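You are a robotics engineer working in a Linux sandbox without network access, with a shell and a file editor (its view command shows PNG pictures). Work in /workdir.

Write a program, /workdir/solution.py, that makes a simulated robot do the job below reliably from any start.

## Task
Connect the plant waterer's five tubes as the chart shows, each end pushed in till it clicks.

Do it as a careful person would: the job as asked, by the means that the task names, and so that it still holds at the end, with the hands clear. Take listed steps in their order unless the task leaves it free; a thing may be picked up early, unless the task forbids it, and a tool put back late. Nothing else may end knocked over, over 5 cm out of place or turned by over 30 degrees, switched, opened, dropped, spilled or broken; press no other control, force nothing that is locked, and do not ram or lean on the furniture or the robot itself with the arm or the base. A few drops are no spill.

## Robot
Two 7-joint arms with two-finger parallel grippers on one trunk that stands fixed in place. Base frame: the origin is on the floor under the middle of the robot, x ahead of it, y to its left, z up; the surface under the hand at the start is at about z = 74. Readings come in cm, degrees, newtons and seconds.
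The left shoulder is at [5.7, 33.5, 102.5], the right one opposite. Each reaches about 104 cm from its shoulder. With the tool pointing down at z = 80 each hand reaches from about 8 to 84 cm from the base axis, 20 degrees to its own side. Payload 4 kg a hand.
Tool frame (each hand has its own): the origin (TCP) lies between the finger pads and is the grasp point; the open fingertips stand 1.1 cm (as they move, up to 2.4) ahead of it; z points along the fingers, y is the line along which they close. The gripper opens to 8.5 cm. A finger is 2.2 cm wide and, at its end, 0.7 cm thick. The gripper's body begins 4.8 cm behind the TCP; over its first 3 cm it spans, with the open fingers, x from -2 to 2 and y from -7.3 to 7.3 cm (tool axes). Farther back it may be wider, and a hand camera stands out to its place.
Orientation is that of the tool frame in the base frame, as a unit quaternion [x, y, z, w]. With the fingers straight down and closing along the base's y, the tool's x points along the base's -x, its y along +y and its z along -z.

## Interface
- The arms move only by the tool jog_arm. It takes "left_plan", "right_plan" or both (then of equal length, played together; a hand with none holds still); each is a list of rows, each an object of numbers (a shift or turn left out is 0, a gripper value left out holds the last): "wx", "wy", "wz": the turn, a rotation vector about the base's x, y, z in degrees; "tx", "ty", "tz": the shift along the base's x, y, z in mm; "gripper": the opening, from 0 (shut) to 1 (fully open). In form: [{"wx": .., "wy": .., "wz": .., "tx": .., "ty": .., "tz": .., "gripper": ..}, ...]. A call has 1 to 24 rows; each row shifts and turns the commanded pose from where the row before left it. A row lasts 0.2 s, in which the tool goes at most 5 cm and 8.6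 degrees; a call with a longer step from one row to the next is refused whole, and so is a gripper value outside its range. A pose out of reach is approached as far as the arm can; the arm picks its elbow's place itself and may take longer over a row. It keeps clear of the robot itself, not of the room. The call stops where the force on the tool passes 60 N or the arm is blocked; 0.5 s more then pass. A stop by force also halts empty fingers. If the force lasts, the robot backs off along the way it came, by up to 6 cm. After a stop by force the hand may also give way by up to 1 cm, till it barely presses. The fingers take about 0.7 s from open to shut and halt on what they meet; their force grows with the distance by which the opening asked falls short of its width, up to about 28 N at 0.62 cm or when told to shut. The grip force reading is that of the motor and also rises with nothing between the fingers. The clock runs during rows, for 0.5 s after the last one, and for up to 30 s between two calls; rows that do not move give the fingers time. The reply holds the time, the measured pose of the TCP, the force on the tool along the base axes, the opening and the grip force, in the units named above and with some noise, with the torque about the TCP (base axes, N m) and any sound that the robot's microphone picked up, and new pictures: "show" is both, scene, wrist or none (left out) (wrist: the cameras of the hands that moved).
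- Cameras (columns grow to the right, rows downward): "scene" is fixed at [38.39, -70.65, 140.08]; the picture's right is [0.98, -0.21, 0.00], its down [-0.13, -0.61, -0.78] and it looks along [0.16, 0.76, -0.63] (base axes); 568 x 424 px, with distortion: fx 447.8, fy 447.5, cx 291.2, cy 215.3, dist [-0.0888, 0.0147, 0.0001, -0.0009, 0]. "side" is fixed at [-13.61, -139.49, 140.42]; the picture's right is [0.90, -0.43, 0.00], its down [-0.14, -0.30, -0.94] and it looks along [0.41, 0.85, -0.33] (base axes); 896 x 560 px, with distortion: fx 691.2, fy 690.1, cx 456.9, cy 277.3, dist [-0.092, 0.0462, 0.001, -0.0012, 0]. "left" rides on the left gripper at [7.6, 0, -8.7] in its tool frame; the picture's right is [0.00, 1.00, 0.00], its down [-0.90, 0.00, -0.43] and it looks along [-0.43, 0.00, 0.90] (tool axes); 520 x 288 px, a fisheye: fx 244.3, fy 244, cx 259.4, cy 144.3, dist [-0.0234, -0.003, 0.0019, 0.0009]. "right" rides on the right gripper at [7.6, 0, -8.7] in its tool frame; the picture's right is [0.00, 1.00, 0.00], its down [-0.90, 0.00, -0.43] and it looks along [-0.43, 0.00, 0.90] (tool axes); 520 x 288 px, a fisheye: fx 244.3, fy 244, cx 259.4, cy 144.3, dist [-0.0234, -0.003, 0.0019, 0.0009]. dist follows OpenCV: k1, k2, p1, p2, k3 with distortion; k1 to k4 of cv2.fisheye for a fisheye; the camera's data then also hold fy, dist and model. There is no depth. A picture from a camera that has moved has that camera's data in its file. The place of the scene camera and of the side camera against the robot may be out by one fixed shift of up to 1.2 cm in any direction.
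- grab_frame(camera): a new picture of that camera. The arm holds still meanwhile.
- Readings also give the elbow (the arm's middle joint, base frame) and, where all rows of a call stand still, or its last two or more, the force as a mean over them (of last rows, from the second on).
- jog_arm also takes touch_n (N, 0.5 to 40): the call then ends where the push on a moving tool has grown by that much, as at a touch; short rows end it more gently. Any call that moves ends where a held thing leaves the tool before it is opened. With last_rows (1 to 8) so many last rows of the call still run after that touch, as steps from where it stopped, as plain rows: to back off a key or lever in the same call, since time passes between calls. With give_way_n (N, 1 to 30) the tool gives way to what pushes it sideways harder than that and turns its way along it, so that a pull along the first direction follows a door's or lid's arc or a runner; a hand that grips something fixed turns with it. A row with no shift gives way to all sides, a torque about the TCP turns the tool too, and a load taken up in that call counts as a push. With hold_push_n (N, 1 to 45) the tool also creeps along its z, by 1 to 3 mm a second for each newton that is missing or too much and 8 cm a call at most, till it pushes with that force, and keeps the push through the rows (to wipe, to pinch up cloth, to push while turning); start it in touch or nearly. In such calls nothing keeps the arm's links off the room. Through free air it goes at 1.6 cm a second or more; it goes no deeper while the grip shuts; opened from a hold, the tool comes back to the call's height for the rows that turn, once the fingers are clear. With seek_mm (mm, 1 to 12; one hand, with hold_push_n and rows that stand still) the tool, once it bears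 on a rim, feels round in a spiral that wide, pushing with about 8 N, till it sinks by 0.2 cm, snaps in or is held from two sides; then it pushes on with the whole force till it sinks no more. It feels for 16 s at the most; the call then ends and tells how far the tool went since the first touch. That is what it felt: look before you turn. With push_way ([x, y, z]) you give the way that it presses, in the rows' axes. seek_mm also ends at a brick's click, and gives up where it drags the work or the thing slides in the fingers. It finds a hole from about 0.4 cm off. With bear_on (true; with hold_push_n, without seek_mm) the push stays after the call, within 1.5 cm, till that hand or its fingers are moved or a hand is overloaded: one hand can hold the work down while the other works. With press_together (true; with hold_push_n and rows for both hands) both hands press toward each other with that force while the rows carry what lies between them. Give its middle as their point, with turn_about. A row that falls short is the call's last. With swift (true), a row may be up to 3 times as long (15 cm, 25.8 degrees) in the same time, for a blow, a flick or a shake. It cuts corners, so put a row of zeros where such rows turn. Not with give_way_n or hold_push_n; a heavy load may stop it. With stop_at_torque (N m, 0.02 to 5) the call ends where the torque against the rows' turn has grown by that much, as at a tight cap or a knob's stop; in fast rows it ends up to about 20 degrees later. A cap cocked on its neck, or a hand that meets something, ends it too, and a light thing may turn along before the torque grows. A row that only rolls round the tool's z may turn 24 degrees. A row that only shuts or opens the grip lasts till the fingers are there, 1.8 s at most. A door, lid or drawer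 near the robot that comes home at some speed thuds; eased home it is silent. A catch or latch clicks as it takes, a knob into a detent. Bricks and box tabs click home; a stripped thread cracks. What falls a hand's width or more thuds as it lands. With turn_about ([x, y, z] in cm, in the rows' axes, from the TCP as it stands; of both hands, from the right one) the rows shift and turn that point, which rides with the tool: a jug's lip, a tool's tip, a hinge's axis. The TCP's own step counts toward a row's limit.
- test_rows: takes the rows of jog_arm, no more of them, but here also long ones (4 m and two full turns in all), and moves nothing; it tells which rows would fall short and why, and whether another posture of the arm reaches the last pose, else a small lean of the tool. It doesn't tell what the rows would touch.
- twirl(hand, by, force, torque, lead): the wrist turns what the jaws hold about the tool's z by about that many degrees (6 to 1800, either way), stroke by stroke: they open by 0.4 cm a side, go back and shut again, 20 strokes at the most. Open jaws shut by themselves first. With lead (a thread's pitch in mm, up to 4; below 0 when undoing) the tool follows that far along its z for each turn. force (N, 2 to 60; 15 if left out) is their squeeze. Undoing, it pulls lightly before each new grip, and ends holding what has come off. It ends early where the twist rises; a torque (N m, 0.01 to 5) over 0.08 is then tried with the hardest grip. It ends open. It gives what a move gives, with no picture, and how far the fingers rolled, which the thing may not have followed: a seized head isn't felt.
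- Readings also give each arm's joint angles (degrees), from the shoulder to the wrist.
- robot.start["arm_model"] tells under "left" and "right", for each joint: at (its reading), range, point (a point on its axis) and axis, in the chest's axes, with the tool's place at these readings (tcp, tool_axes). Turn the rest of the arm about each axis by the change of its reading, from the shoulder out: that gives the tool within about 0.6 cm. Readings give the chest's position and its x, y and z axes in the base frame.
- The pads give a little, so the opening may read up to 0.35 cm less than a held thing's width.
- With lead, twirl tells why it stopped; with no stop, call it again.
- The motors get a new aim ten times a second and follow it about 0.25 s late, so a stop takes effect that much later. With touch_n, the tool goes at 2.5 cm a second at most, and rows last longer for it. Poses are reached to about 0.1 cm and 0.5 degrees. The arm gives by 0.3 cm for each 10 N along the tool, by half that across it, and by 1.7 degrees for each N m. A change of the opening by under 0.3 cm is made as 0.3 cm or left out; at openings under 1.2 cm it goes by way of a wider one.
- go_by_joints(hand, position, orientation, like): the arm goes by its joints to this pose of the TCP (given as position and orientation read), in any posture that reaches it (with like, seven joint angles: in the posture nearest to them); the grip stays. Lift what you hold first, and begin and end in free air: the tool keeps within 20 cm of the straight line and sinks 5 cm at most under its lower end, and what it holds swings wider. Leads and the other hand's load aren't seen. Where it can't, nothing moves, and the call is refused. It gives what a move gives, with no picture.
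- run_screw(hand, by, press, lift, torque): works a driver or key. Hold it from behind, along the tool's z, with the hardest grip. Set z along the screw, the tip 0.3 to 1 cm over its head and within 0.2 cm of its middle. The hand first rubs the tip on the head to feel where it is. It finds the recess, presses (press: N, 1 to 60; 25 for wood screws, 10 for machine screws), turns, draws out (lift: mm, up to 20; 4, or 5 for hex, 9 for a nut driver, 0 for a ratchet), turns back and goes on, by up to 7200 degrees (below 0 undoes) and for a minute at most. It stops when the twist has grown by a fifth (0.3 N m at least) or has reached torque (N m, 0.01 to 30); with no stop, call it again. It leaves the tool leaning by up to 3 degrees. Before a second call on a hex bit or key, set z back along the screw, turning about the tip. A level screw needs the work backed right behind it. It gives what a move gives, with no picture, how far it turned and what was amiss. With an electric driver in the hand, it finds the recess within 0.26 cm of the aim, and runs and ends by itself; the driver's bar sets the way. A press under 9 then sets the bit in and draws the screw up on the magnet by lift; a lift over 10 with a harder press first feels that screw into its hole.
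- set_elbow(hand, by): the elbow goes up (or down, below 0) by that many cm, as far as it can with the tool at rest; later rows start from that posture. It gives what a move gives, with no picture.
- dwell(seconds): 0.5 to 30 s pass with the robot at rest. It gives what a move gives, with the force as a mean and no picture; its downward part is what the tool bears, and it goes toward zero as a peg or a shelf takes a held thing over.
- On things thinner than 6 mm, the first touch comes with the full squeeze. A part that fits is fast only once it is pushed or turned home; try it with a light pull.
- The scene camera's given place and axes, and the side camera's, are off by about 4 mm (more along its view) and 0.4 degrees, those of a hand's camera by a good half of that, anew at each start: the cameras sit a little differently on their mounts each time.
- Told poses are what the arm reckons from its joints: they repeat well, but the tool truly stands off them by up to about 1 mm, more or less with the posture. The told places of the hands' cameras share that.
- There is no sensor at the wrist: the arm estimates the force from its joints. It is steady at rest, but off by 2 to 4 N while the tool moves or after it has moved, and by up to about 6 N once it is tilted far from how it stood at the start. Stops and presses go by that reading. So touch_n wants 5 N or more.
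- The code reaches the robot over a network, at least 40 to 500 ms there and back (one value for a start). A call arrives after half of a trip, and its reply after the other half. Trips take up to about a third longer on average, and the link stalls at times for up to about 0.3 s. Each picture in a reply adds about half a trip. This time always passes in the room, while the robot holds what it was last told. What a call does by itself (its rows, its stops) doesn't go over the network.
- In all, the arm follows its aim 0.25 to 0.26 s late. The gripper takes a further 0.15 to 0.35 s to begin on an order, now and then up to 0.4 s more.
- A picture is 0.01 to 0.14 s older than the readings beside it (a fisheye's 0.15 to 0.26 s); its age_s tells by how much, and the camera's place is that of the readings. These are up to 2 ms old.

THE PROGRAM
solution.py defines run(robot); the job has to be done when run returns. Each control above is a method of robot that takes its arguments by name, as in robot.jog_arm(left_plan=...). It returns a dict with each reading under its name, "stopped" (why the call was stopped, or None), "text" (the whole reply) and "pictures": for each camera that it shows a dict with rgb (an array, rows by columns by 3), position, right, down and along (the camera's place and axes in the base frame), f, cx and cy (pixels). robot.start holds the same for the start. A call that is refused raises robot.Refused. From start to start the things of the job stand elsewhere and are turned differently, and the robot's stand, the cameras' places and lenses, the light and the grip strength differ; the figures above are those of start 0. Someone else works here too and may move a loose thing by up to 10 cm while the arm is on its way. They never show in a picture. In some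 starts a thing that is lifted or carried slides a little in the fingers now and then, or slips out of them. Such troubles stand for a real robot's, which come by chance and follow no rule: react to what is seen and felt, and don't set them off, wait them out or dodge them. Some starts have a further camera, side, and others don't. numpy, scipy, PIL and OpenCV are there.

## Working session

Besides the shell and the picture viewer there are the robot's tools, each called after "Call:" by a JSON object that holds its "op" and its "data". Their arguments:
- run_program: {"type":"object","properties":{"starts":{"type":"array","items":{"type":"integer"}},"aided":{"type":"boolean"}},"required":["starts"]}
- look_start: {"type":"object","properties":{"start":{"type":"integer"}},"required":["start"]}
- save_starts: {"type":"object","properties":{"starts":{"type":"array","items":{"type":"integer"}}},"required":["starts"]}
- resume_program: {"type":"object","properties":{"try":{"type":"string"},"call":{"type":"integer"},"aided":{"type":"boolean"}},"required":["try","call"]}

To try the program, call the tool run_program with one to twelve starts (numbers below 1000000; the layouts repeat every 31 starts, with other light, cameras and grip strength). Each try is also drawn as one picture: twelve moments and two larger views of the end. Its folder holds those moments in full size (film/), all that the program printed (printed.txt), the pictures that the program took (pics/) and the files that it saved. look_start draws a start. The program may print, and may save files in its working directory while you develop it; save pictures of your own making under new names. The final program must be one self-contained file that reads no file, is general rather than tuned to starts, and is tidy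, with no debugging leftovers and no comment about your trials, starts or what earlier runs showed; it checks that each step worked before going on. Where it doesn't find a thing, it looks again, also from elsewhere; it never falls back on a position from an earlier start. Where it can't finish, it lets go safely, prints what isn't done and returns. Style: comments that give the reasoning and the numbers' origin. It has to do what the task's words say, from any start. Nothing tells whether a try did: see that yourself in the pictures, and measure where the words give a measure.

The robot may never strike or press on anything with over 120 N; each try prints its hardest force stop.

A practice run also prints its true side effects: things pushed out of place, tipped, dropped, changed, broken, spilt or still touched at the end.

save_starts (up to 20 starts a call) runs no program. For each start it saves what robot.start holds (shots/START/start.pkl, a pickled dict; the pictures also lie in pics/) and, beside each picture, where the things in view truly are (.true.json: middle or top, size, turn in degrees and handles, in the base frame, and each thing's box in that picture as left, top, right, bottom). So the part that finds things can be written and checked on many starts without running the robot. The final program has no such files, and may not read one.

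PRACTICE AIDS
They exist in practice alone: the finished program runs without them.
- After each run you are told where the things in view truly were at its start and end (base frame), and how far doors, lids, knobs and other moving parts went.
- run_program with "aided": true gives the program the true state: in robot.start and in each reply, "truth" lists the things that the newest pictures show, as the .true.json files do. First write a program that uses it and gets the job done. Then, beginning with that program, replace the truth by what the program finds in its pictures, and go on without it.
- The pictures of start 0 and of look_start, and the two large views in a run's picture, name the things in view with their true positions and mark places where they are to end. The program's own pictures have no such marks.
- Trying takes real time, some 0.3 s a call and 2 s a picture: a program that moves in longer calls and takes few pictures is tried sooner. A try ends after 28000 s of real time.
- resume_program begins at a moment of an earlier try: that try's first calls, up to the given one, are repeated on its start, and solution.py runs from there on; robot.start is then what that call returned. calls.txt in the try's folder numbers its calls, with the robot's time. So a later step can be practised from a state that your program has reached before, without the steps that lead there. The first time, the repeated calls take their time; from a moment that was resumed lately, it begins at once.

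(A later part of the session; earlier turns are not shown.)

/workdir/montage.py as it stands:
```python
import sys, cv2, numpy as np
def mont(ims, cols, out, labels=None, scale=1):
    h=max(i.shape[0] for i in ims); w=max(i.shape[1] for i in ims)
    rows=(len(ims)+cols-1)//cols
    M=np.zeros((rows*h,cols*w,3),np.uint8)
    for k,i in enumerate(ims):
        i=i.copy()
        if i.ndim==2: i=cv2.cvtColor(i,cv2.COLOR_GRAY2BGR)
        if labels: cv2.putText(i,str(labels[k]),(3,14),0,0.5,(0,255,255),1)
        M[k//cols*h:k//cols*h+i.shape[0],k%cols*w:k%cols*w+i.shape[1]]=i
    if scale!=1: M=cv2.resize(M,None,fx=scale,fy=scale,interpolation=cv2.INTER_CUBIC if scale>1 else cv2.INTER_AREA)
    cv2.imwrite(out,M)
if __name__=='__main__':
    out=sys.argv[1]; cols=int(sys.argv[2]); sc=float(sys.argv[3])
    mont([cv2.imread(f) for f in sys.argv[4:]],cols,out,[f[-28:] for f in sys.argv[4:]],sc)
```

Call:
{"op": "run_program", "data": {"starts": [3,9,13,14,19,25], "aided": true}}

```text
start 3: the program ran to its end; ended at 84 s after 63 calls; force stops 0; side effects: none; picture: runs/006_start3/film.png
truly, at the start (base frame, cm): blue tube middle [41.4, 34.6, 74.4]; blue tube connector middle [50.6, 32.0, 74.7], turned -118.0 degrees; blue tube connector middle [49.7, 30.4, 74.7], turned -105.0 degrees; black tube middle [35.9, 22.7, 75.9]; black tube connector middle [45.0, 25.0, 74.9], turned 134.0 degrees; black tube connector middle [44.7, 20.0, 74.7], turned 69.0 degrees; green tube middle [32.7, 15.0, 74.3]; green tube connector middle [42.3, 14.3, 74.7], turned -107.0 degrees; green tube connector middle [41.0, 10.1, 74.7], turned -107.0 degrees; red tube middle [37.9, -22.4, 74.4]; red tube connector middle [45.6, -16.5, 74.7], turned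 -66.0 degrees; red tube connector middle [47.4, -20.6, 74.7], turned -66.0 degrees; yellow tube middle [43.8, -29.5, 74.4]; yellow tube connector middle [53.3, -28.0, 74.7], turned -94.0 degrees; yellow tube connector middle [53.0, -32.4, 74.7], turned -94.0 degrees; herb trough middle [64.0, -8.9, 79.6], turned -91.0 degrees
truly, at the end (base frame, cm): blue tube middle [41.4, 34.6, 74.4]; blue tube connector middle [50.6, 32.0, 74.7], turned -118.0 degrees; blue tube connector middle [49.7, 30.4, 74.7], turned -105.0 degrees; black tube middle [35.9, 21.4, 74.5]; black tube connector middle [44.8, 24.0, 74.7], turned 113.0 degrees; black tube connector middle [44.7, 19.9, 74.8], turned 73.0 degrees; green tube middle [32.0, 15.3, 74.2]; green tube connector middle [41.6, 19.0, 74.7], turned -83.0 degrees; green tube connector middle [40.9, 10.2, 74.7], turned -106.0 degrees; red tube middle [38.0, -23.4, 74.4]; red tube connector middle [45.5, -16.6, 74.7], turned -65.0 degrees; red tube connector middle [48.3, -25.3, 74.7], turned -87.0 degrees; yellow tube middle [43.6, -29.5, 74.4]; yellow tube connector middle [53.3, -28.0, 74.7], turned -96.0 degrees; yellow tube connector middle [52.4, -34.1, 74.7], turned -105.0 degrees; neck brush middle [51.2, 40.5, 79.8], turned 90.0 degrees
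.]
{'pump': (array([49.5, -1.5, 79. ]), 3.0), 'trough': (array([62.5, -8.5, 81.2]), 0.0), 'tank': (array([70. , 16. , 84.6]), 3.0)}
side left [42.55 22.51 97.97] F [-2.2  2.  -1.8] w 8.53 q [ -8.  24. -31.  94.   8.  75. 155.]
side right [ 42.55 -25.56  98.  ] F [0.  1.  1.7] w 8.53 q [-28.  31. -58.  94.  22.  79. 145.]
ports left [67.43 16.66 93.88] F [-0.8  2.4 -0.6] w 1.45 q [ 10.  50.  21.  59. -46.  81. -74.]
ports right [48.8  -4.   88.21] F [-0.2 -1.3  1. ] w 1.41 q [ 22.  34. -35. 111.  71.  43.  75.]
ports left [70.   16.78 90.66] F [-1.4  1.8 -2. ] w 1.45 q [  9.  55.  20.  54. -47.  80. -74.]
ports right [48.85 -1.55 85.24] F [ 0.1 -1.3  1. ] w 1.41 q [ 27.  38. -32. 110.  76.  43.  68.]
ports right [ 65.03 -13.3   90.4 ] F [-1.4  0.5  0.7] w 1.41 q [ -2.  48. -11.  68. -24.  63. -85.]
ports right [ 62.51 -13.35  87.44] F [0.4 0.4 1.2] w 1.41 q [ -2.  47. -12.  77. -26.  56. -81.]
home left [ 49.48  22.51 103.13] F [-1.   2.2 -1.1] w 2.65 q [  52.   27.   60.   86.  -24.   80. -171.]
home right [ 44.39 -21.39 104.98] F [-0.9  0.9  0.3] w 2.6 q [  64.   21.   68.   92.  -20.   80. -175.]
red moved? [ 45.6 -16.5  74.7] [[45.6, -16.5, 74.7], [47.4, -20.6, 74.7]]
red 35.0 [0, 0, 6] w 1.41 [ 0.  -0.   2.1] -66.0 90
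red 36.3 [0, 0, 15] w 1.41 [0.1 0.  2. ] -66.0 90
red 37.8 [0, 0, 30] w 1.41 [0. 0. 2.] -66.0 90
red 39.4 [8, 10, 38] w 1.41 [-0.  -0.   2.1] -66.0 90
red 40.8 [0, 0, 38] w 1.41 [-0.   0.   2.1] -66.0 90
red 42.7 [0, 0, 15] w 1.41 [ 0.  -0.   2.1] -66.0 90
red 44.0 [0, 0, 2.1] w 1.41 [ 0.1 -0.   2. ] -66.0 90
green moved? [41.  10.1 74.7] [[42.3, 14.3, 74.7], [41.0, 10.1, 74.7]]
green 52.9 [0, 0, 6] w 1.41 [ 0.  -0.1  2. ] -107.0 91
green 54.1 [0, 0, 15] w 1.41 [ 0.1 -0.1  2.1] -107.0 91
green 55.6 [0, 0, 30] w 1.41 [ 0.1 -0.   2.1] -107.0 91
green 57.2 [8, -10, 38] w 1.41 [ 0.1 -0.1  2.1] -107.0 90
green 58.6 [0, 0, 38] w 1.41 [ 0.1 -0.1  2. ] -107.0 91
green 60.7 [0, 0, 15] w 1.41 [ 0.1 -0.1  2.1] -107.0 90
green 62.0 [0, 0, 2.1] w 1.41 [0.1 0.  2.1] -107.0 90
yellow moved? [ 53.3 -28.   74.7] [[53.3, -28.0, 74.7], [53.0, -32.4, 74.7]]
yellow 70.9 [0, 0, 6] w 1.41 [ 0.1 -0.   1.9] -94.0 90
yellow 72.2 [0, 0, 15] w 1.41 [ 0.  -0.1  2. ] -94.0 90
yellow 73.8 [0, 0, 30] w 1.41 [-0.  -0.1  1.9] -94.0 90
yellow 75.7 [8, 10, 38] w 1.41 [ 0. -0.  2.] -94.0 90
yellow 77.1 [0, 0, 38] w 1.41 [ 0. -0.  2.] -94.0 90
yellow 79.0 [0, 0, 15] w 1.41 [ 0.1 -0.   2. ] -94.0 90
yellow 80.5 [0, 0, 2.1] w 1.41 [0. 0. 2.] -94.0 90
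real 139 sim 83.8 calls 63

start 9: the program ran to its end; ended at 104 s after 64 calls; force stops 0; side effects: none; picture: runs/006_start9/film.png
truly, at the start (base frame, cm): blue tube middle [33.6, 39.9, 74.3]; blue tube connector middle [42.7, 36.6, 74.7], turned -123.0 degrees; blue tube connector middle [40.3, 32.9, 74.7], turned -123.0 degrees; black tube middle [31.8, 27.1, 73.7]; black tube connector middle [42.0, 27.6, 74.8], turned 106.0 degrees; black tube connector middle [37.8, 35.1, 75.7], turned 125.0 degrees; green tube middle [42.3, 19.3, 74.4]; green tube connector middle [51.9, 21.0, 74.7], turned -92.0 degrees; green tube connector middle [51.5, 16.8, 74.7], turned -93.0 degrees; red tube middle [39.9, -13.3, 74.4]; red tube connector middle [49.1, -10.4, 74.7], turned -86.0 degrees; red tube connector middle [49.4, -14.8, 74.7], turned -86.0 degrees; yellow tube middle [41.9, -20.9, 74.4]; yellow tube connector middle [51.6, -20.1, 74.7], turned -98.0 degrees; yellow tube connector middle [50.9, -24.4, 74.7], turned -98.0 degrees; dip tube middle [55.2, 45.5, 79.9], turned 90.0 degrees
truly, at the end (base frame, cm): blue tube middle [33.6, 39.9, 74.3]; blue tube connector middle [42.7, 36.6, 74.7], turned -123.0 degrees; blue tube connector middle [40.3, 32.9, 74.7], turned -123.0 degrees; black tube middle [31.8, 27.1, 73.7]; black tube connector middle [42.0, 27.6, 74.8], turned 106.0 degrees; black tube connector middle [37.8, 35.1, 75.7], turned 125.0 degrees; green tube middle [42.1, 20.4, 74.4]; green tube connector middle [51.2, 25.4, 74.7], turned -75.0 degrees; green tube connector middle [51.6, 16.8, 74.7], turned -95.0 degrees; red tube middle [40.4, -13.6, 74.4]; red tube connector middle [50.1, -10.4, 74.7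], turned -85.0 degrees; red tube connector middle [49.4, -17.6, 74.7], turned -98.0 degrees; yellow tube middle [41.1, -20.2, 74.5]; yellow tube connector middle [51.6, -20.1, 74.7], turned -103.0 degrees; yellow tube connector middle [47.0, -28.8, 74.7], turned -131.0 degrees; dip tube middle [55.2, 45.5, 79.9], turned 90.0 degrees
: (array([51.9,  2.1, 79. ]), 0.0), 'trough': (array([62.2, -2.5, 81.2]), -3.0), 'tank': (array([67.6, 23.2, 84.6]), 0.0)}
side left [44.95 26.13 97.94] F [-0.9 -2.3 -0.5] w 8.51 q [ -7.  25. -23.  91.   7.  76. 163.]
side right [ 44.93 -21.92  97.87] F [ 0.9 -0.4  0.5] w 8.51 q [  0.  25. -20.  89.   5.  76. 159.]
ports left [64.9  23.83 93.86] F [-0.7  0.6  1.4] w 1.44 q [ -30.   58.  -59.   64.   17.   71. -104.]
ports right [51.25 -0.46 88.3 ] F [ 1.3 -2.4  1.7] w 1.41 q [ 48.  32.   0. 104.  47.  31.  94.]
ports left [67.57 23.83 90.78] F [0.1 0.4 1.4] w 1.44 q [ -26.   62.  -56.   59.   18.   72. -102.]
ports right [51.2   2.11 85.3 ] F [ 0.6 -1.7  0.9] w 1.41 q [ 51.  37.   2. 102.  49.  29.  89.]
ports right [64.47 -7.26 90.44] F [-2.  0.  2.] w 1.41 q [ 23.  49.  28.  69. -54.  73. -74.]
ports right [61.98 -7.4  87.48] F [ 0.5 -1.2  1.9] w 1.41 q [ 24.  48.  26.  78. -55.  67. -69.]
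home left [ 51.94  26.3  103.09] F [ 0.3 -0.6  0.7] w 2.64 q [  32.   24.   37.   82.  -14.   78. -175.]
home right [ 46.86 -17.89 104.98] F [ 0.3 -0.8  1. ] w 2.59 q [  65.   29.   73.   86.  -28.   85. -172.]
red moved? [ 49.1 -10.4  74.7] [[49.1, -10.4, 74.7], [49.4, -14.8, 74.7]]
red 40.8 [0, 0, 6] w 1.41 [-0.  0.  2.] -86.0 90
red 42.2 [0, 0, 15] w 1.41 [-0.1  0.   2. ] -86.0 90
red 43.9 [0, 0, 30] w 1.41 [-0.1 -0.   1.9] -86.0 90
red 54.2 [8, 10, 38] w 1.41 [-0.  0.  2.] -87.0 90
red 56.0 [0, 0, 38] w 1.41 [-0.1  0.   2. ] -86.0 90
red 58.2 [0, 0, 15] w 1.41 [-0.1  0.   2. ] -86.0 90
red 59.6 [0, 0, 2.1] w 1.41 [-0. -0.  2.] -87.0 90
green moved? [51.5 16.8 74.7] [[51.9, 21.0, 74.7], [51.5, 16.8, 74.7]]
green 69.8 [0, 0, 6] w 1.41 [0.  0.1 2. ] -92.0 90
green 71.1 [0, 0, 15] w 1.41 [-0.1  0.1  2. ] -93.0 90
green 72.9 [0, 0, 30] w 1.41 [-0.1  0.1  2. ] -93.0 90
green 74.9 [8, -10, 38] w 1.41 [-0.   0.   1.9] -93.0 90
green 76.3 [0, 0, 38] w 1.41 [-0.   0.   1.9] -93.0 90
green 78.4 [0, 0, 15] w 1.41 [0.  0.1 2. ] -93.0 90
green 80.0 [0, 0, 2.1] w 1.41 [-0.   0.1  1.9] -93.0 91
yellow moved? [ 51.6 -20.1  74.7] [[51.6, -20.1, 74.7], [50.9, -24.4, 74.7]]
yellow 89.8 [0, 0, 6] w 1.31 [ 0.1 -0.   2.3] -99.0 90
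yellow 91.3 [0, 0, 15] w 1.31 [ 0.1 -0.1  2.3] -99.0 90
yellow 93.1 [0, 0, 30] w 1.31 [ 0.1 -0.   2.3] -99.0 90
yellow 94.9 [8, 10, 38] w 1.31 [ 0.1 -0.   2.4] -99.0 90
yellow 96.3 [0, 0, 38] w 1.31 [ 0.2 -0.   2.4] -99.0 90
yellow 98.4 [0, 0, 15] w 1.31 [0.1 0.  2.4] -99.0 90
yellow 99.8 [0, 0, 2.1] w 1.31 [ 0.1 -0.   2.4] -99.0 90
real 176 sim 103.5 calls 64

start 13: the program ran to its end; ended at 116 s after 64 calls; force stops 0; side effects: none; picture: runs/006_start13/film.png
truly, at the start (base frame, cm): blue tube middle [23.1, 31.1, 74.4]; blue tube connector middle [29.3, 38.4, 74.7], turned -54.0 degrees; blue tube connector middle [31.9, 34.9, 74.7], turned -54.0 degrees; black tube middle [32.3, 24.6, 74.4]; black tube connector middle [40.4, 29.0, 74.7], turned -65.0 degrees; black tube connector middle [42.3, 25.0, 74.7], turned -65.0 degrees; green tube middle [25.1, 18.2, 74.4]; green tube connector middle [34.0, 22.0, 74.7], turned -80.0 degrees; green tube connector middle [34.8, 17.7, 74.7], turned -80.0 degrees; red tube middle [28.4, -10.7, 74.4]; red tube connector middle [38.1, -10.6, 74.7], turned -103.0 degrees; red tube connector middle [37.1, -14.8, 74.7], turned -102.0 degrees; yellow tube middle [27.7, -22.9, 74.4]; yellow tube connector middle [37.0, -20.3, 74.7], turned -88.0 degrees; yellow tube connector middle [37.2, -24.7, 74.7], turned -88.0 degrees; herb trough middle [48.6, -2.7, 79.6], turned -89.0 degrees
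truly, at the end (base frame, cm): blue tube middle [23.1, 31.1, 74.4]; blue tube connector middle [29.3, 38.4, 74.7], turned -54.0 degrees; blue tube connector middle [31.9, 34.9, 74.7], turned -54.0 degrees; black tube middle [32.3, 24.6, 74.4]; black tube connector middle [40.5, 29.0, 74.7], turned -66.0 degrees; black tube connector middle [42.2, 25.0, 74.7], turned -65.0 degrees; green tube middle [24.7, 18.1, 74.5]; green tube connector middle [32.1, 25.1, 74.8], turned -58.0 degrees; green tube connector middle [34.8, 17.6, 74.7], turned -78.0 degrees; red tube middle [27.7, -10.1, 74.4]; red tube connector middle [38.1, -10.6, 74.7], turned -106.0 degrees; red tube connector middle [33.6, -18.6, 74.7], turned -131.0 degrees; yellow tube middle [27.8, -24.1, 74.4]; yellow tube connector middle [37.2, -20.4, 74.7], turned -86.0 degrees; yellow tube connector middle [37.0, -28.9, 74.7], turned -104.0 degrees; dip tube middle [40.2, 45.5, 79.9], turned 90.0 degrees
6. ,  3.3, 79. ]), 3.0), 'trough': (array([47.2, -2.8, 81.2]), 0.0), 'tank': (array([52.9, 22. , 84.6]), -6.0)}
side left [29.04 27.23 98.06] F [-1.7 -3.5  0.7] w 8.52 q [  86.   29.  105.  120.  -25.   80. -149.]
side right [ 28.95 -20.7   98.02] F [-0.6  0.2  1.8] w 8.52 q [  2.   6. -24. 115.  -2.  69. 156.]
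ports left [50.36 22.71 93.87] F [-1.9 -1.2  1.1] w 1.39 q [ 25.  34.  48. 100. -54.  78. -47.]
ports right [35.37  0.9  88.27] F [-0.8  0.3  0.3] w 1.45 q [ 50.  28. -23. 118.  63.  45.  60.]
ports left [52.94 22.7  90.78] F [-1.5  0.4  1.1] w 1.39 q [ 22.  39.  46.  98. -57.  77. -45.]
ports right [35.25  3.24 85.15] F [-1.6  0.5  0.2] w 1.45 q [ 54.  34. -21. 115.  67.  44.  54.]
ports right [44.79 -9.   94.85] F [-1.3  1.1 -0.7] w 1.45 q [  -8.   98. -144.  105.   86.  117.  175.]
ports right [46.91 -7.68 87.38] F [-0.8  0.   0.7] w 1.45 q [ -29.   60.  -77.  107.   49.   43. -152.]
home left [ 35.95  27.21 102.99] F [-3.  -2.5  0.9] w 2.6 q [  87.   29.  109.  110.  -27.   81. -150.]
home right [ 31.03 -16.76 105.02] F [0.2 1.5 0. ] w 2.64 q [ 113.   26.  112.  108.  -24.   83. -175.]
red moved? [ 38.1 -10.6  74.7] [[38.1, -10.6, 74.7], [37.1, -14.8, 74.7]]
red 44.7 [0, 0, 6] w 1.39 [ 0. -0.  2.] -103.0 89
red 46.7 [0, 0, 15] w 1.39 [0.1 0.  2. ] -103.0 89
red 48.4 [0, 0, 30] w 1.39 [0.1 0.  1.9] -103.0 90
red 58.7 [8, 10, 38] w 1.39 [ 0.1 -0.   2. ] -103.0 90
red 60.2 [0, 0, 38] w 1.39 [0.  0.  1.9] -103.0 90
red 62.3 [0, 0, 15] w 1.39 [0.1 0.  1.9] -103.0 90
red 63.9 [0, 0, 2.1] w 1.39 [ 0.1 -0.   1.9] -103.0 90
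green moved? [34.8 17.7 74.7] [[34.0, 22.0, 74.7], [34.8, 17.7, 74.7]]
green 73.1 [0, 0, 6] w 1.39 [ 0.1 -0.1  2.1] -80.0 90
green 74.5 [0, 0, 15] w 1.39 [0.1 0.  2.1] -80.0 90
green 76.3 [0, 0, 30] w 1.39 [0. 0. 2.] -80.0 90
green 86.6 [8, -10, 38] w 1.39 [ 0.1 -0.   2. ] -79.0 90
green 88.1 [0, 0, 38] w 1.39 [ 0.1 -0.1  2. ] -80.0 90
green 90.3 [0, 0, 15] w 1.39 [ 0.1 -0.1  2. ] -80.0 90
green 91.7 [0, 0, 2.1] w 1.39 [ 0.1 -0.1  2. ] -80.0 91
yellow moved? [ 37.  -20.5  74.7] [[37.0, -20.5, 74.7], [37.2, -24.7, 74.7]]
yellow 101.5 [0, 0, 6] w 1.39 [-0.   0.   1.9] -88.0 90
yellow 102.8 [0, 0, 15] w 1.39 [0.  0.1 1.9] -88.0 90
yellow 104.4 [0, 0, 30] w 1.39 [0.  0.  1.9] -88.0 90
yellow 106.2 [8, 10, 38] w 1.39 [-0.1  0.   1.9] -88.0 90
yellow 107.6 [0, 0, 38] w 1.39 [-0.1  0.   2. ] -88.0 90
yellow 109.7 [0, 0, 15] w 1.39 [-0.   0.   1.9] -88.0 90
yellow 111.9 [0, 0, 2.1] w 1.39 [-0.1  0.   2. ] -88.0 90
real 181 sim 115.9 calls 64

start 14: the program ran to its end; ended at 109 s after 64 calls; force stops 1, the hardest at 60 N; side effects: none; picture: runs/006_start14/film.png
truly, at the start (base frame, cm): blue tube middle [36.8, 17.9, 74.5]; blue tube connector middle [46.1, 21.4, 74.7], turned -81.0 degrees; blue tube connector middle [46.2, 16.8, 74.8], turned -82.0 degrees; black tube middle [46.2, 16.6, 74.4]; black tube connector middle [55.7, 18.1, 74.7], turned -94.0 degrees; black tube connector middle [55.4, 13.9, 74.7], turned -93.0 degrees; green tube middle [31.7, 7.5, 74.2]; green tube connector middle [40.8, 10.9, 74.7], turned -83.0 degrees; green tube connector middle [41.3, 6.5, 74.7], turned -83.0 degrees; red tube middle [43.7, -24.7, 74.4]; red tube connector middle [52.6, -21.0, 74.7], turned -81.0 degrees; red tube connector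 middle [53.3, -25.4, 74.7], turned -81.0 degrees; yellow tube middle [41.9, -39.8, 74.4]; yellow tube connector middle [49.0, -33.1, 74.7], turned -60.0 degrees; yellow tube connector middle [51.2, -36.9, 74.7], turned -60.0 degrees; drip pump middle [50.1, -6.8, 76.8], turned -100.0 degrees
truly, at the end (base frame, cm): blue tube middle [36.8, 17.9, 74.5]; blue tube connector middle [46.1, 21.4, 74.7], turned -81.0 degrees; blue tube connector middle [46.2, 16.8, 74.8], turned -82.0 degrees; black tube middle [46.2, 16.6, 74.4]; black tube connector middle [55.7, 18.1, 74.7], turned -94.0 degrees; black tube connector middle [55.4, 13.9, 74.7], turned -93.0 degrees; green tube middle [32.2, 7.8, 74.2]; green tube connector middle [41.8, 9.7, 74.7], turned -91.0 degrees; green tube connector middle [41.3, 6.5, 74.7], turned -83.0 degrees; red tube middle [43.9, -25.1, 74.4]; red tube connector middle [52.6, -21.0, 74.7], turned -81.0 degrees; red tube connector middle [53.8, -26.8, 74.7], turned -87.0 degrees; yellow tube middle [37.5, -35.8, 74.4]; yellow tube connector middle [48.5, -33.2, 74.8], turned -95.0 degrees; yellow tube connector middle [43.7, -44.5, 74.7], turned -119.0 degrees; dip tube middle [55.2, 35.5, 79.9], turned 90.0 degrees
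3  1.1] w 1.44 q [ 11.  62.  20.  37. -48.  84. -86.]
ports right [50.36 -7.47 85.19] F [-0.5  0.2  0.2] w 1.36 q [ 29.  33. -18. 116.  76.  30.  71.]
ports right [ 64.81 -15.72  90.44] F [-1.  -0.3  1.2] w 1.36 q [  2.  47.   1.  69. -33.  67. -78.]
ports right [ 62.26 -15.74  87.46] F [-0.8  1.5  0.1] w 1.36 q [  1.  46.  -0.  79. -35.  60. -72.]
home left [ 51.11  16.4  102.98] F [-0.2  0.   0.9] w 2.64 q [  55.   33.   61.   80.  -28.   84. -175.]
home right [ 46.02 -27.48 104.97] F [-2.6  0.9  1.2] w 2.56 q [  43.   16.   46.   91.  -12.   77. -175.]
red moved? [ 52.6 -21.   74.7] [[52.6, -21.0, 74.7], [53.3, -25.4, 74.7]]
red 41.2 [0, 0, 6] w 1.41 [ 0. -0.  2.] -81.0 90
red 42.7 [0, 0, 15] w 1.41 [ 0.  -0.1  2.1] -81.0 90
red 44.4 [0, 0, 30] w 1.41 [-0.  -0.1  2. ] -81.0 90
red 46.8 [8, 10, 38] w 1.41 [-0.1 -0.   2.1] -81.0 90
red 49.1 [0, 0, 38] w 1.41 [-0.   0.   2.1] -81.0 90
red 51.4 [0, 0, 15] w 1.41 [-0.  -0.   2.1] -81.0 90
red 53.1 [0, 0, 2.1] w 1.41 [-0. -0.  2.] -81.0 90
green moved? [41.3  6.5 74.7] [[40.8, 10.9, 74.7], [41.3, 6.5, 74.7]]
green 64.4 [0, 0, 6] w 1.41 [-0.1 -0.   2.1] -82.0 90
green 65.9 [0, 0, 15] w 1.41 [-0.1  0.   2. ] -83.0 90
green 67.7 [0, 0, 30] w 1.41 [-0.1 -0.   2.1] -83.0 90
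green 78.2 [8, -10, 38] w 1.41 [-0.1  0.   2. ] -82.0 90
green 79.9 [0, 0, 38] w 1.41 [-0.1 -0.   2. ] -83.0 90
green 82.2 [0, 0, 15] w 1.41 [-0.  -0.   2.1] -82.0 90
green 83.7 [0, 0, 2.1] w 1.41 [-0.   0.1  2.1] -83.0 90
yellow moved? [ 49.  -33.1  74.7] [[49.0, -33.1, 74.7], [51.2, -36.9, 74.7]]
yellow 95.1 [0, 0, 6] w 1.41 [0.1 0.  2. ] -60.0 90
yellow 96.5 [0, 0, 15] w 1.41 [0.1 0.  2. ] -60.0 90
yellow 98.2 [0, 0, 30] w 1.41 [-0. -0.  2.] -60.0 90
yellow 100.0 [8, 10, 38] w 1.41 [-0. -0.  2.] -60.0 90
yellow 101.6 [0, 0, 38] w 1.41 [-0.  -0.   2.1] -60.0 90
yellow 103.8 [0, 0, 15] w 1.41 [ 0.  -0.   2.1] -60.0 90
   [62 105.6] jog_arm stopped: stopped in row 4 (right hand): the force on the tool passed its limit at 60 N (the readings are from after the stop); the commanded pose is now the measured one | ['stops so far: 1, the hardest at 60 N', 'stopped in row 4 (right hand): the force on the tool passed its limit at 60 N (the readings are from after the stop); the commanded pose is now the measured one']
yellow 105.6 [0, 0, 2.1] w 1.41 [0. 0. 2.] -60.0 90
   [63 106.9] jog_arm stopped: None | ['stops so far: 1, the hardest at 60 N']
   [64 109.1] jog_arm stopped: None | ['stops so far: 1, the hardest at 60 N']
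real 173 sim 109.1 calls 64

start 19: the program ran to its end; ended at 93 s after 63 calls; force stops 0; side effects: wt yellow tube is still touched; picture: runs/006_start19/film.png
truly, at the start (base frame, cm): blue tube middle [32.7, 32.3, 74.8]; blue tube connector middle [40.5, 37.5, 74.7], turned -65.0 degrees; blue tube connector middle [42.4, 33.4, 74.7], turned -65.0 degrees; black tube middle [24.7, 29.7, 74.4]; black tube connector middle [34.3, 28.8, 74.7], turned -109.0 degrees; black tube connector middle [32.9, 24.6, 74.7], turned -109.0 degrees; green tube middle [36.2, 27.0, 74.4]; green tube connector middle [45.2, 23.3, 74.7], turned -126.0 degrees; green tube connector middle [42.6, 19.8, 74.7], turned -126.0 degrees; red tube middle [23.2, -17.0, 74.5]; red tube connector middle [30.1, -10.2, 74.8], turned -58.0 degrees; red tube connector middle [32.2, -13.7, 74.7], turned -57.0 degrees; yellow tube middle [25.6, -17.0, 74.6]; yellow tube connector middle [34.8, -20.2, 74.7], turned -122.0 degrees; yellow tube connector middle [32.4, -23.7, 74.7], turned -121.0 degrees; dip tube middle [45.2, 45.5, 79.9], turned 90.0 degrees
truly, at the end (base frame, cm): blue tube middle [32.9, 32.0, 74.6]; blue tube connector middle [40.6, 37.4, 74.7], turned -62.0 degrees; blue tube connector middle [42.7, 33.4, 74.7], turned -65.0 degrees; black tube middle [27.9, 27.5, 74.4]; black tube connector middle [38.0, 27.2, 74.7], turned -106.0 degrees; black tube connector middle [35.0, 20.5, 74.7], turned -120.0 degrees; green tube middle [32.6, 25.1, 75.1]; green tube connector middle [40.0, 33.3, 74.8], turned -56.0 degrees; green tube connector middle [42.7, 20.1, 74.8], turned -104.0 degrees; red tube middle [23.0, -15.7, 74.1]; red tube connector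 middle [30.4, -9.5, 74.8], turned -63.0 degrees; red tube connector middle [32.0, -12.7, 74.7], turned -59.0 degrees; yellow tube middle [21.6, -18.5, 70.2]; yellow tube connector middle [33.1, -19.8, 74.7], turned -99.0 degrees; yellow tube connector middle [22.9, -18.9, 57.1], turned -168.0 degrees; sealed water tank middle [56.0, 24.8, 79.6], turned -81.0 degrees
80.   0.  92. 152.]
{'pump': (array([42.6,  2.4, 79. ]), 3.0), 'trough': (array([53.2, -2.5, 81.2]), 0.0), 'tank': (array([56.8, 23.8, 84.6]), 9.0)}
side left [35.61 26.43 98.03] F [ 0.7 -0.1 -1.7] w 8.52 q [-40.  27. -71. 106.  20.  75. 142.]
side right [ 35.54 -21.65  97.93] F [0.9 0.7 0.1] w 8.52 q [  4.  14. -17. 106.   0.  71. 159.]
ports left [54.31 24.43 93.72] F [ 1.8 -0.7 -2. ] w 1.36 q [-12.  33.  -6.  91. -30.  64. -68.]
ports right [41.82 -0.12 88.24] F [-1.6  0.6 -0.9] w 1.36 q [ 52.  28.  -8. 114.  57.  36.  74.]
ports left [56.8  24.5  90.85] F [ 0.5  0.4 -1.9] w 1.36 q [-11.  38.  -6.  88. -30.  62. -67.]
ports right [41.99  2.38 85.19] F [-1.3  0.3 -1. ] w 1.36 q [ 55.  33.  -7. 112.  60.  34.  68.]
ports right [ 44.38 -11.77 101.07] F [-0.2 -0.6 -0.7] w 1.36 q [ -12.   86. -141.   99.   76.  118.  175.]
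ports right [53.17 -7.36 87.47] F [-0.1  0.7 -0.6] w 1.36 q [ -22.   55.  -63.   95.   30.   42. -131.]
home left [ 42.56  26.45 102.98] F [ 1.2 -1.3 -2.7] w 2.56 q [  58.   14.   60.  100.  -13.   73. -174.]
home right [ 37.52 -17.62 104.95] F [ 0.6 -0.4 -0.5] w 2.64 q [  92.   24.   94.  101.  -24.   81. -175.]
red moved? [ 30.1 -10.2  74.8] [[30.1, -10.2, 74.8], [32.2, -13.7, 74.7]]
red 42.3 [0, 0, 6] w 1.4 [0. 0. 2.] -58.0 87
red 43.5 [0, 0, 15] w 1.4 [-0.   0.   2.1] -58.0 87
red 45.1 [0, 0, 30] w 1.4 [0.  0.1 2. ] -58.0 87
red 46.8 [8, 10, 38] w 1.4 [-0.   0.1  2.1] -58.0 87
red 48.2 [0, 0, 38] w 1.4 [-0.  0.  2.] -58.0 87
red 50.2 [0, 0, 15] w 1.4 [0.  0.  2.1] -58.0 87
red 51.7 [0, 0, 2.1] w 1.4 [-0.  -0.   2.1] -58.0 87
green moved? [42.6 19.8 74.7] [[45.2, 23.3, 74.7], [42.6, 19.8, 74.7]]
green 60.8 [0, 0, 6] w 1.4 [-0.  0.  2.] -126.0 90
green 62.2 [0, 0, 15] w 1.4 [ 0.  -0.1  2. ] -126.0 90
green 63.9 [0, 0, 30] w 1.4 [-0.  0.  2.] -126.0 90
green 65.5 [8, -10, 38] w 1.4 [0.1 0.  2. ] -126.0 90
green 66.9 [0, 0, 38] w 1.4 [0.1 0.  2. ] -126.0 90
green 69.1 [0, 0, 15] w 1.4 [0.  0.1 2. ] -126.0 90
green 70.6 [0, 0, 2.1] w 1.4 [0.  0.  1.9] -126.0 90
yellow moved? [ 32.8 -19.8  74.7] [[32.8, -19.8, 74.7], [32.0, -23.1, 74.7]]
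yellow 79.9 [0, 0, 6] w 1.4 [-0.1 -0.   1.9] -102.0 90
yellow 81.1 [0, 0, 15] w 1.4 [0.  0.1 2. ] -102.0 90
yellow 82.7 [0, 0, 30] w 1.4 [-0.   0.   1.9] -102.0 90
yellow 84.3 [8, 10, 38] w 1.4 [-0.1  0.1  2. ] -102.0 90
yellow 85.8 [0, 0, 38] w 1.4 [-0.1  0.   1.9] -102.0 90
yellow 87.8 [0, 0, 15] w 1.4 [-0.  0.  2.] -102.0 90
yellow 89.3 [0, 0, 2.1] w 1.4 [0.  0.1 1.9] -102.0 90
real 163 sim 92.6 calls 63

start 25: the program ran to its end; ended at 102 s after 64 calls; force stops 0; side effects: none; picture: runs/006_start25/film.png
truly, at the start (base frame, cm): blue tube middle [33.4, 32.6, 74.4]; blue tube connector middle [42.1, 36.5, 74.7], turned -79.0 degrees; blue tube connector middle [43.1, 32.2, 74.7], turned -79.0 degrees; black tube middle [39.5, 27.0, 74.4]; black tube connector middle [48.9, 29.2, 74.7], turned -90.0 degrees; black tube connector middle [48.9, 24.8, 74.7], turned -90.0 degrees; green tube middle [29.2, 23.8, 74.4]; green tube connector middle [38.6, 22.9, 74.8], turned -111.0 degrees; green tube connector middle [37.4, 18.1, 74.7], turned -114.0 degrees; red tube middle [39.2, -18.9, 74.8]; red tube connector middle [46.9, -13.6, 74.7], turned 133.0 degrees; red tube connector middle [47.7, -15.9, 74.8], turned 102.0 degrees; yellow tube middle [35.0, -20.1, 74.6]; yellow tube connector middle [44.3, -21.6, 74.7], turned -111.0 degrees; yellow tube connector middle [43.6, -24.3, 74.7], turned -104.0 degrees; dip tube middle [50.2, 45.5, 79.9], turned 90.0 degrees
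truly, at the end (base frame, cm): blue tube middle [33.4, 32.6, 74.4]; blue tube connector middle [42.1, 36.5, 74.7], turned -79.0 degrees; blue tube connector middle [43.1, 32.2, 74.7], turned -79.0 degrees; black tube middle [39.5, 27.0, 74.4]; black tube connector middle [48.9, 29.2, 74.7], turned -90.0 degrees; black tube connector middle [48.9, 24.8, 74.7], turned -90.0 degrees; green tube middle [30.2, 24.2, 74.5]; green tube connector middle [39.9, 21.9, 74.8], turned -115.0 degrees; green tube connector middle [37.3, 18.0, 74.7], turned -115.0 degrees; red tube middle [36.7, -29.9, 74.9]; red tube connector middle [36.1, -19.9, 74.7], turned -12.0 degrees; red tube connector middle [42.6, -21.8, 74.8], turned -21.0 degrees; yellow tube middle [38.4, -15.4, 74.4]; yellow tube connector middle [45.4, -22.2, 74.7], turned -149.0 degrees; yellow tube connector middle [39.6, -25.5, 74.7], turned -162.0 degrees; sealed water tank middle [59.5, 28.0, 79.6], turned -78.0 degrees
: (array([57.7, -1.9, 81.2]), 0.0), 'tank': (array([59.8, 28. , 84.6]), 12.0)}
side left [39.46 26.44 98.04] F [-3.1 -2.2 -0.7] w 8.51 q [-39.  38. -79. 100.  31.  82. 133.]
side right [ 39.42 -21.6   98.  ] F [0.5 0.7 1.2] w 8.51 q [ 14.  17.  -2. 100.  -2.  72. 164.]
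ports left [57.34 28.75 93.77] F [-0.5  1.2 -3. ] w 1.39 q [-20.  38. -12.  83. -25.  67. -69.]
ports right [45.75 -0.18 88.2 ] F [0.9 1.7 1.7] w 1.39 q [ 60.  30.  10. 111.  44.  28.  90.]
ports left [59.83 28.64 90.79] F [-1.3  1.8 -2.8] w 1.39 q [-18.  43. -11.  79. -24.  67. -69.]
ports right [45.81  2.49 85.21] F [-0.2  1.5  1.7] w 1.39 q [ 63.  35.  11. 108.  45.  26.  86.]
ports right [60.24 -6.72 90.27] F [-0.3 -0.1  0.6] w 1.39 q [ 31.  46.  36.  80. -59.  72. -68.]
ports right [57.67 -6.7  87.51] F [ 0.1 -0.5  0.9] w 1.39 q [ 32.  45.  35.  88. -61.  66. -63.]
home left [ 46.39  26.37 103.09] F [ 1.6 -0.2 -1.2] w 2.61 q [  43.   18.   46.   93.  -13.   75. -175.]
home right [ 41.45 -17.62 105.03] F [-0.7  2.   0.4] w 2.61 q [  81.   28.   88.   95.  -29.   84. -170.]
red moved? [ 46.9 -13.6  74.7] [[46.9, -13.6, 74.7], [47.7, -15.9, 74.8]]
red 40.1 [0, 0, 6] w 1.35 [ 0.2 -0.   2.1] 133.0 90
red 41.4 [0, 0, 15] w 1.35 [ 0.2 -0.1  2. ] 133.0 90
red 43.2 [0, 0, 30] w 1.35 [ 0.2 -0.   2. ] 133.0 89
red 45.0 [8, 10, 38] w 1.35 [ 0.2 -0.   2.1] 133.0 90
red 46.7 [0, 0, 38] w 1.35 [ 0.2 -0.   2. ] 133.0 90
red 49.1 [0, 0, 15] w 1.35 [ 0.1 -0.   2.1] 133.0 90
red 50.6 [0, 0, 2.1] w 1.35 [ 0.2 -0.   2.1] 133.0 90
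green moved? [37.4 18.1 74.7] [[38.6, 22.9, 74.8], [37.4, 18.1, 74.7]]
green 60.9 [0, 0, 6] w 1.39 [0. 0. 2.] -114.0 90
green 62.3 [0, 0, 15] w 1.39 [ 0.1 -0.   2. ] -114.0 90
green 64.2 [0, 0, 30] w 1.39 [-0.  0.  2.] -114.0 90
green 65.9 [8, -10, 38] w 1.39 [ 0.1 -0.   2. ] -114.0 90
green 67.6 [0, 0, 38] w 1.39 [0.1 0.  2.1] -114.0 90
green 69.7 [0, 0, 15] w 1.39 [0.1 0.1 2. ] -114.0 90
green 71.3 [0, 0, 2.1] w 1.39 [0.1 0.  2. ] -114.0 90
yellow moved? [ 45.5 -22.2  74.7] [[45.5, -22.2, 74.7], [43.6, -24.2, 74.7]]
yellow 88.0 [0, 0, 6] w 1.39 [ 0.1 -0.1  2.1] -147.0 89
yellow 89.5 [0, 0, 15] w 1.39 [ 0.1 -0.   2.1] -147.0 90
   [58 91.2] jog_arm stopped: None | ['heard: thud']
yellow 91.2 [0, 0, 30] w 1.39 [ 0.  -0.   2.1] -147.0 90
yellow 92.9 [8, 10, 38] w 1.39 [0.1 0.  2.1] -147.0 90
yellow 94.7 [0, 0, 38] w 1.39 [ 0.1 -0.   2.1] -147.0 89
yellow 96.9 [0, 0, 15] w 1.39 [ 0. -0.  2.] -147.0 89
yellow 98.4 [0, 0, 2.1] w 1.39 [0.  0.  2.1] -147.0 90
real 153 sim 102.0 calls 64
```

```bash
cd /workdir && ls -la . src runs && cat mk.sh dev.py load.py && cat src/a_base.py
```

```text
.:
total 112
drwxr-xr-x  9 agent agent  4096 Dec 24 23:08 .
drwxr-xr-x 22 root  root   4096 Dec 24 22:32 ..
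drwxr-xr-x  2 agent agent  4096 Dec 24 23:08 __pycache__
-rw-r--r--  1 agent agent  1173 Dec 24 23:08 dev.py
-rw-r--r--  1 agent agent  1254 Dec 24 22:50 e1.py
-rw-r--r--  1 agent agent   891 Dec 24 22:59 e2.py
-rw-r--r--  1 agent agent  2227 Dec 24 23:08 e3.py
-rw-r--r--  1 agent agent  5156 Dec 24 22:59 lib.py
-rw-r--r--  1 agent agent   672 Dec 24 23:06 load.py
-rwxr-xr-x  1 agent agent    86 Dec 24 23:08 mk.sh
-rw-r--r--  1 agent agent   801 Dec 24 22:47 montage.py
-rw-r--r--  1 agent agent   491 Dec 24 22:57 ortho.py
drwxr-xr-x  2 agent agent  4096 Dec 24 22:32 pics
drwxr-xr-x 11 agent agent  4096 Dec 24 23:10 runs
drwxr-xr-x 36 agent agent  4096 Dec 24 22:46 shots
-rw-r--r--  1 agent agent 30243 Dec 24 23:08 solution.py
drwxr-xr-x  2 agent agent  4096 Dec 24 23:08 src
drwxr-xr-x  3 agent agent  4096 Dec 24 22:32 start0
drwxr-xr-x  2 agent agent  4096 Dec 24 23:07 tmp
-rw-r--r--  1 agent agent   729 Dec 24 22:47 truth.py

runs:
total 44
drwxr-xr-x 11 agent agent 4096 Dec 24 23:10 .
drwxr-xr-x  9 agent agent 4096 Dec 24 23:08 ..
drwxr-xr-x  3 agent agent 4096 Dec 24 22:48 003_start4
drwxr-xr-x  4 agent agent 4096 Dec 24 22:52 004_start2
drwxr-xr-x  4 agent agent 4096 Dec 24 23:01 005_start2
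drwxr-xr-x  4 agent agent 4096 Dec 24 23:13 006_start13
drwxr-xr-x  4 agent agent 4096 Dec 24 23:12 006_start14
drwxr-xr-x  4 agent agent 4096 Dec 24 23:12 006_start19
drwxr-xr-x  4 agent agent 4096 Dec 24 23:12 006_start25
drwxr-xr-x  4 agent agent 4096 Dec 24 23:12 006_start3
drwxr-xr-x  4 agent agent 4096 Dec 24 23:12 006_start9

src:
total 40
drwxr-xr-x 2 agent agent  4096 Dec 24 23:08 .
drwxr-xr-x 9 agent agent  4096 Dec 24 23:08 ..
-rw-r--r-- 1 agent agent  2450 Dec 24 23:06 a_base.py
-rw-r--r-- 1 agent agent 17064 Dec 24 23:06 b_vision.py
-rw-r--r-- 1 agent agent  7329 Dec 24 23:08 c_motion.py
#!/bin/bash
cat src/*.py dev.py "$@" > solution.py; python3 -m py_compile solution.py


import pickle, time as _time, traceback
class Spy:
    def __init__(s, robot):
        s._r=robot; s.start=robot.start; s.Refused=robot.Refused; s.log=[('start',{},robot.start)]; s.truth=robot.start.get('truth',[]); s.t=0
    def __getattr__(s,n):
        f=getattr(s._r,n)
        def g(**k):
            r=f(**k); s.log.append((n,k,r)); s.truth=r.get('truth',s.truth); s.t=r.get('time_s',s.t)
            snd=[l for l in r['text'].split('\n') if not l.startswith(('left','right','chest','time_s','taken')) or 'seek' in l]
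            if n!='test_rows' and (r.get('stopped') or snd): print(f'   [{len(s.log)-1} {s.t}]',n,'stopped:',r.get('stopped'),'|',snd)
            return r
        return g
    def ends(s,col): return [t for t in s.truth if t['name']==col+' tube connector']
    def save(s): pickle.dump(s.log,open('log.pkl','wb'))
def say(tag,*arms):
    for a in arms: print(tag,a.name,a.place,'F',a.force,'w',a.opening,'q',a.joints.round())
def run(robot):
    spy=Spy(robot); t0=_time.time()
    try: main(spy)
    except Exception: print(traceback.format_exc())
    finally: spy.save(); print('real',round(_time.time()-t0),'sim',spy.t,'calls',len(spy.log)-1)
import glob,pickle,time
exec(''.join(open(f).read() for f in sorted(glob.glob('/workdir/src/*.py'))))
from montage import mont
def show(v,scale=1):
    return cv2.resize(np.clip(v.rgb[...,::-1]*125,0,255).astype(np.uint8),None,fx=scale,fy=scale,interpolation=cv2.INTER_CUBIC)
def crop(v,centre,pts=None,half=3.0,size=220):
    c=v.project(centre); h=half/v.cm_per_pixel(centre); k=size/(2*h)
    M=np.array([[k,0,size/2-k*c[0]],[0,k,size/2-k*c[1]]])
    im=cv2.warpAffine(show(v),M,(size,size),flags=cv2.INTER_CUBIC)
    if pts is not None:
        for p in v.project(pts): cv2.circle(im,tuple(int(x) for x in np.round((M[:,:2]@p+M[:,2]))),1,(255,0,255),-1)
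    return im
import cv2
import numpy as np
from scipy import ndimage
from scipy.optimize import least_squares
from scipy.spatial import cKDTree
from scipy.spatial.transform import Rotation

X, Y, Z = np.eye(3)
TABLE = 74.0

# A plug, measured in close pictures: a coloured barrel, a steel spigot ahead of it and a grey
# cone behind it. Its place is the barrel's middle, its axis points to the spigot.
BARREL_R, BARREL_HALF = 0.7, 1.3
SPIGOT, CONE, CONE_R = 0.8, 0.8, 0.5
TUBE_R = 0.25
# A port is an upright grey boss with a dark mouth. Its place is the middle of its top.
BOSS_R, BOSS_HEIGHT, MOUTH_R = 1.1, 1.2, 0.3

# Shares of red, green and blue in the tubes' colours once the table is balanced to grey.
HUES = {"red": (0.60, 0.215, 0.185), "yellow": (0.487, 0.417, 0.096),
        "blue": (0.157, 0.29, 0.553), "green": (0.235, 0.50, 0.265)}


def unit(v):
    v = np.asarray(v, float)
    return v / np.maximum(np.linalg.norm(v, axis=-1, keepdims=True), 1e-9)


def dist(a, b):
    return float(np.linalg.norm(np.asarray(a) - b))


def turn(axis, degrees):
    return Rotation.from_rotvec(unit(axis) * np.radians(degrees)).as_matrix()


def heading(azimuth):
    """The level unit vector at this azimuth (0 ahead, 90 to the robot's left)."""
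    return np.array([np.cos(np.radians(azimuth)), np.sin(np.radians(azimuth)), 0.0])


def azimuth_of(v):
    return float(np.degrees(np.arctan2(v[1], v[0])))


def angle_between(a, b):
    return float(np.degrees(np.arccos(np.clip(unit(a) @ unit(b), -1, 1))))


def wrap(degrees):
    return (degrees + 180) % 360 - 180


def ramp(x, low, high):
    """0 at low, 1 at high and straight in between; high may be the smaller one."""
    return np.clip((x - low) / (high - low), 0, 1)


def grid(low, high, step):
    """Points that fill a box, as an array of shape (nx, ny, nz, 3)."""
    steps = np.broadcast_to(step, 3)
    axes = [np.arange(a, b + 1e-6, s) for a, b, s in zip(low, high, steps)]
    return np.stack(np.meshgrid(*axes, indexing="ij"), -1)


def directions(middle, spread, step):
    """Unit vectors about step degrees apart that lie within spread degrees of middle."""
    count = int(41253 / step ** 2)                   # a sphere has 41253 square degrees
    k = np.arange(count) + 0.5
    z, a = 1 - 2 * k / count, k * np.pi * (3 - 5 ** 0.5)
    v = np.stack([np.sqrt(1 - z * z) * np.cos(a), np.sqrt(1 - z * z) * np.sin(a), z], -1)
    return v[v @ unit(middle) >= np.cos(np.radians(spread))]
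```

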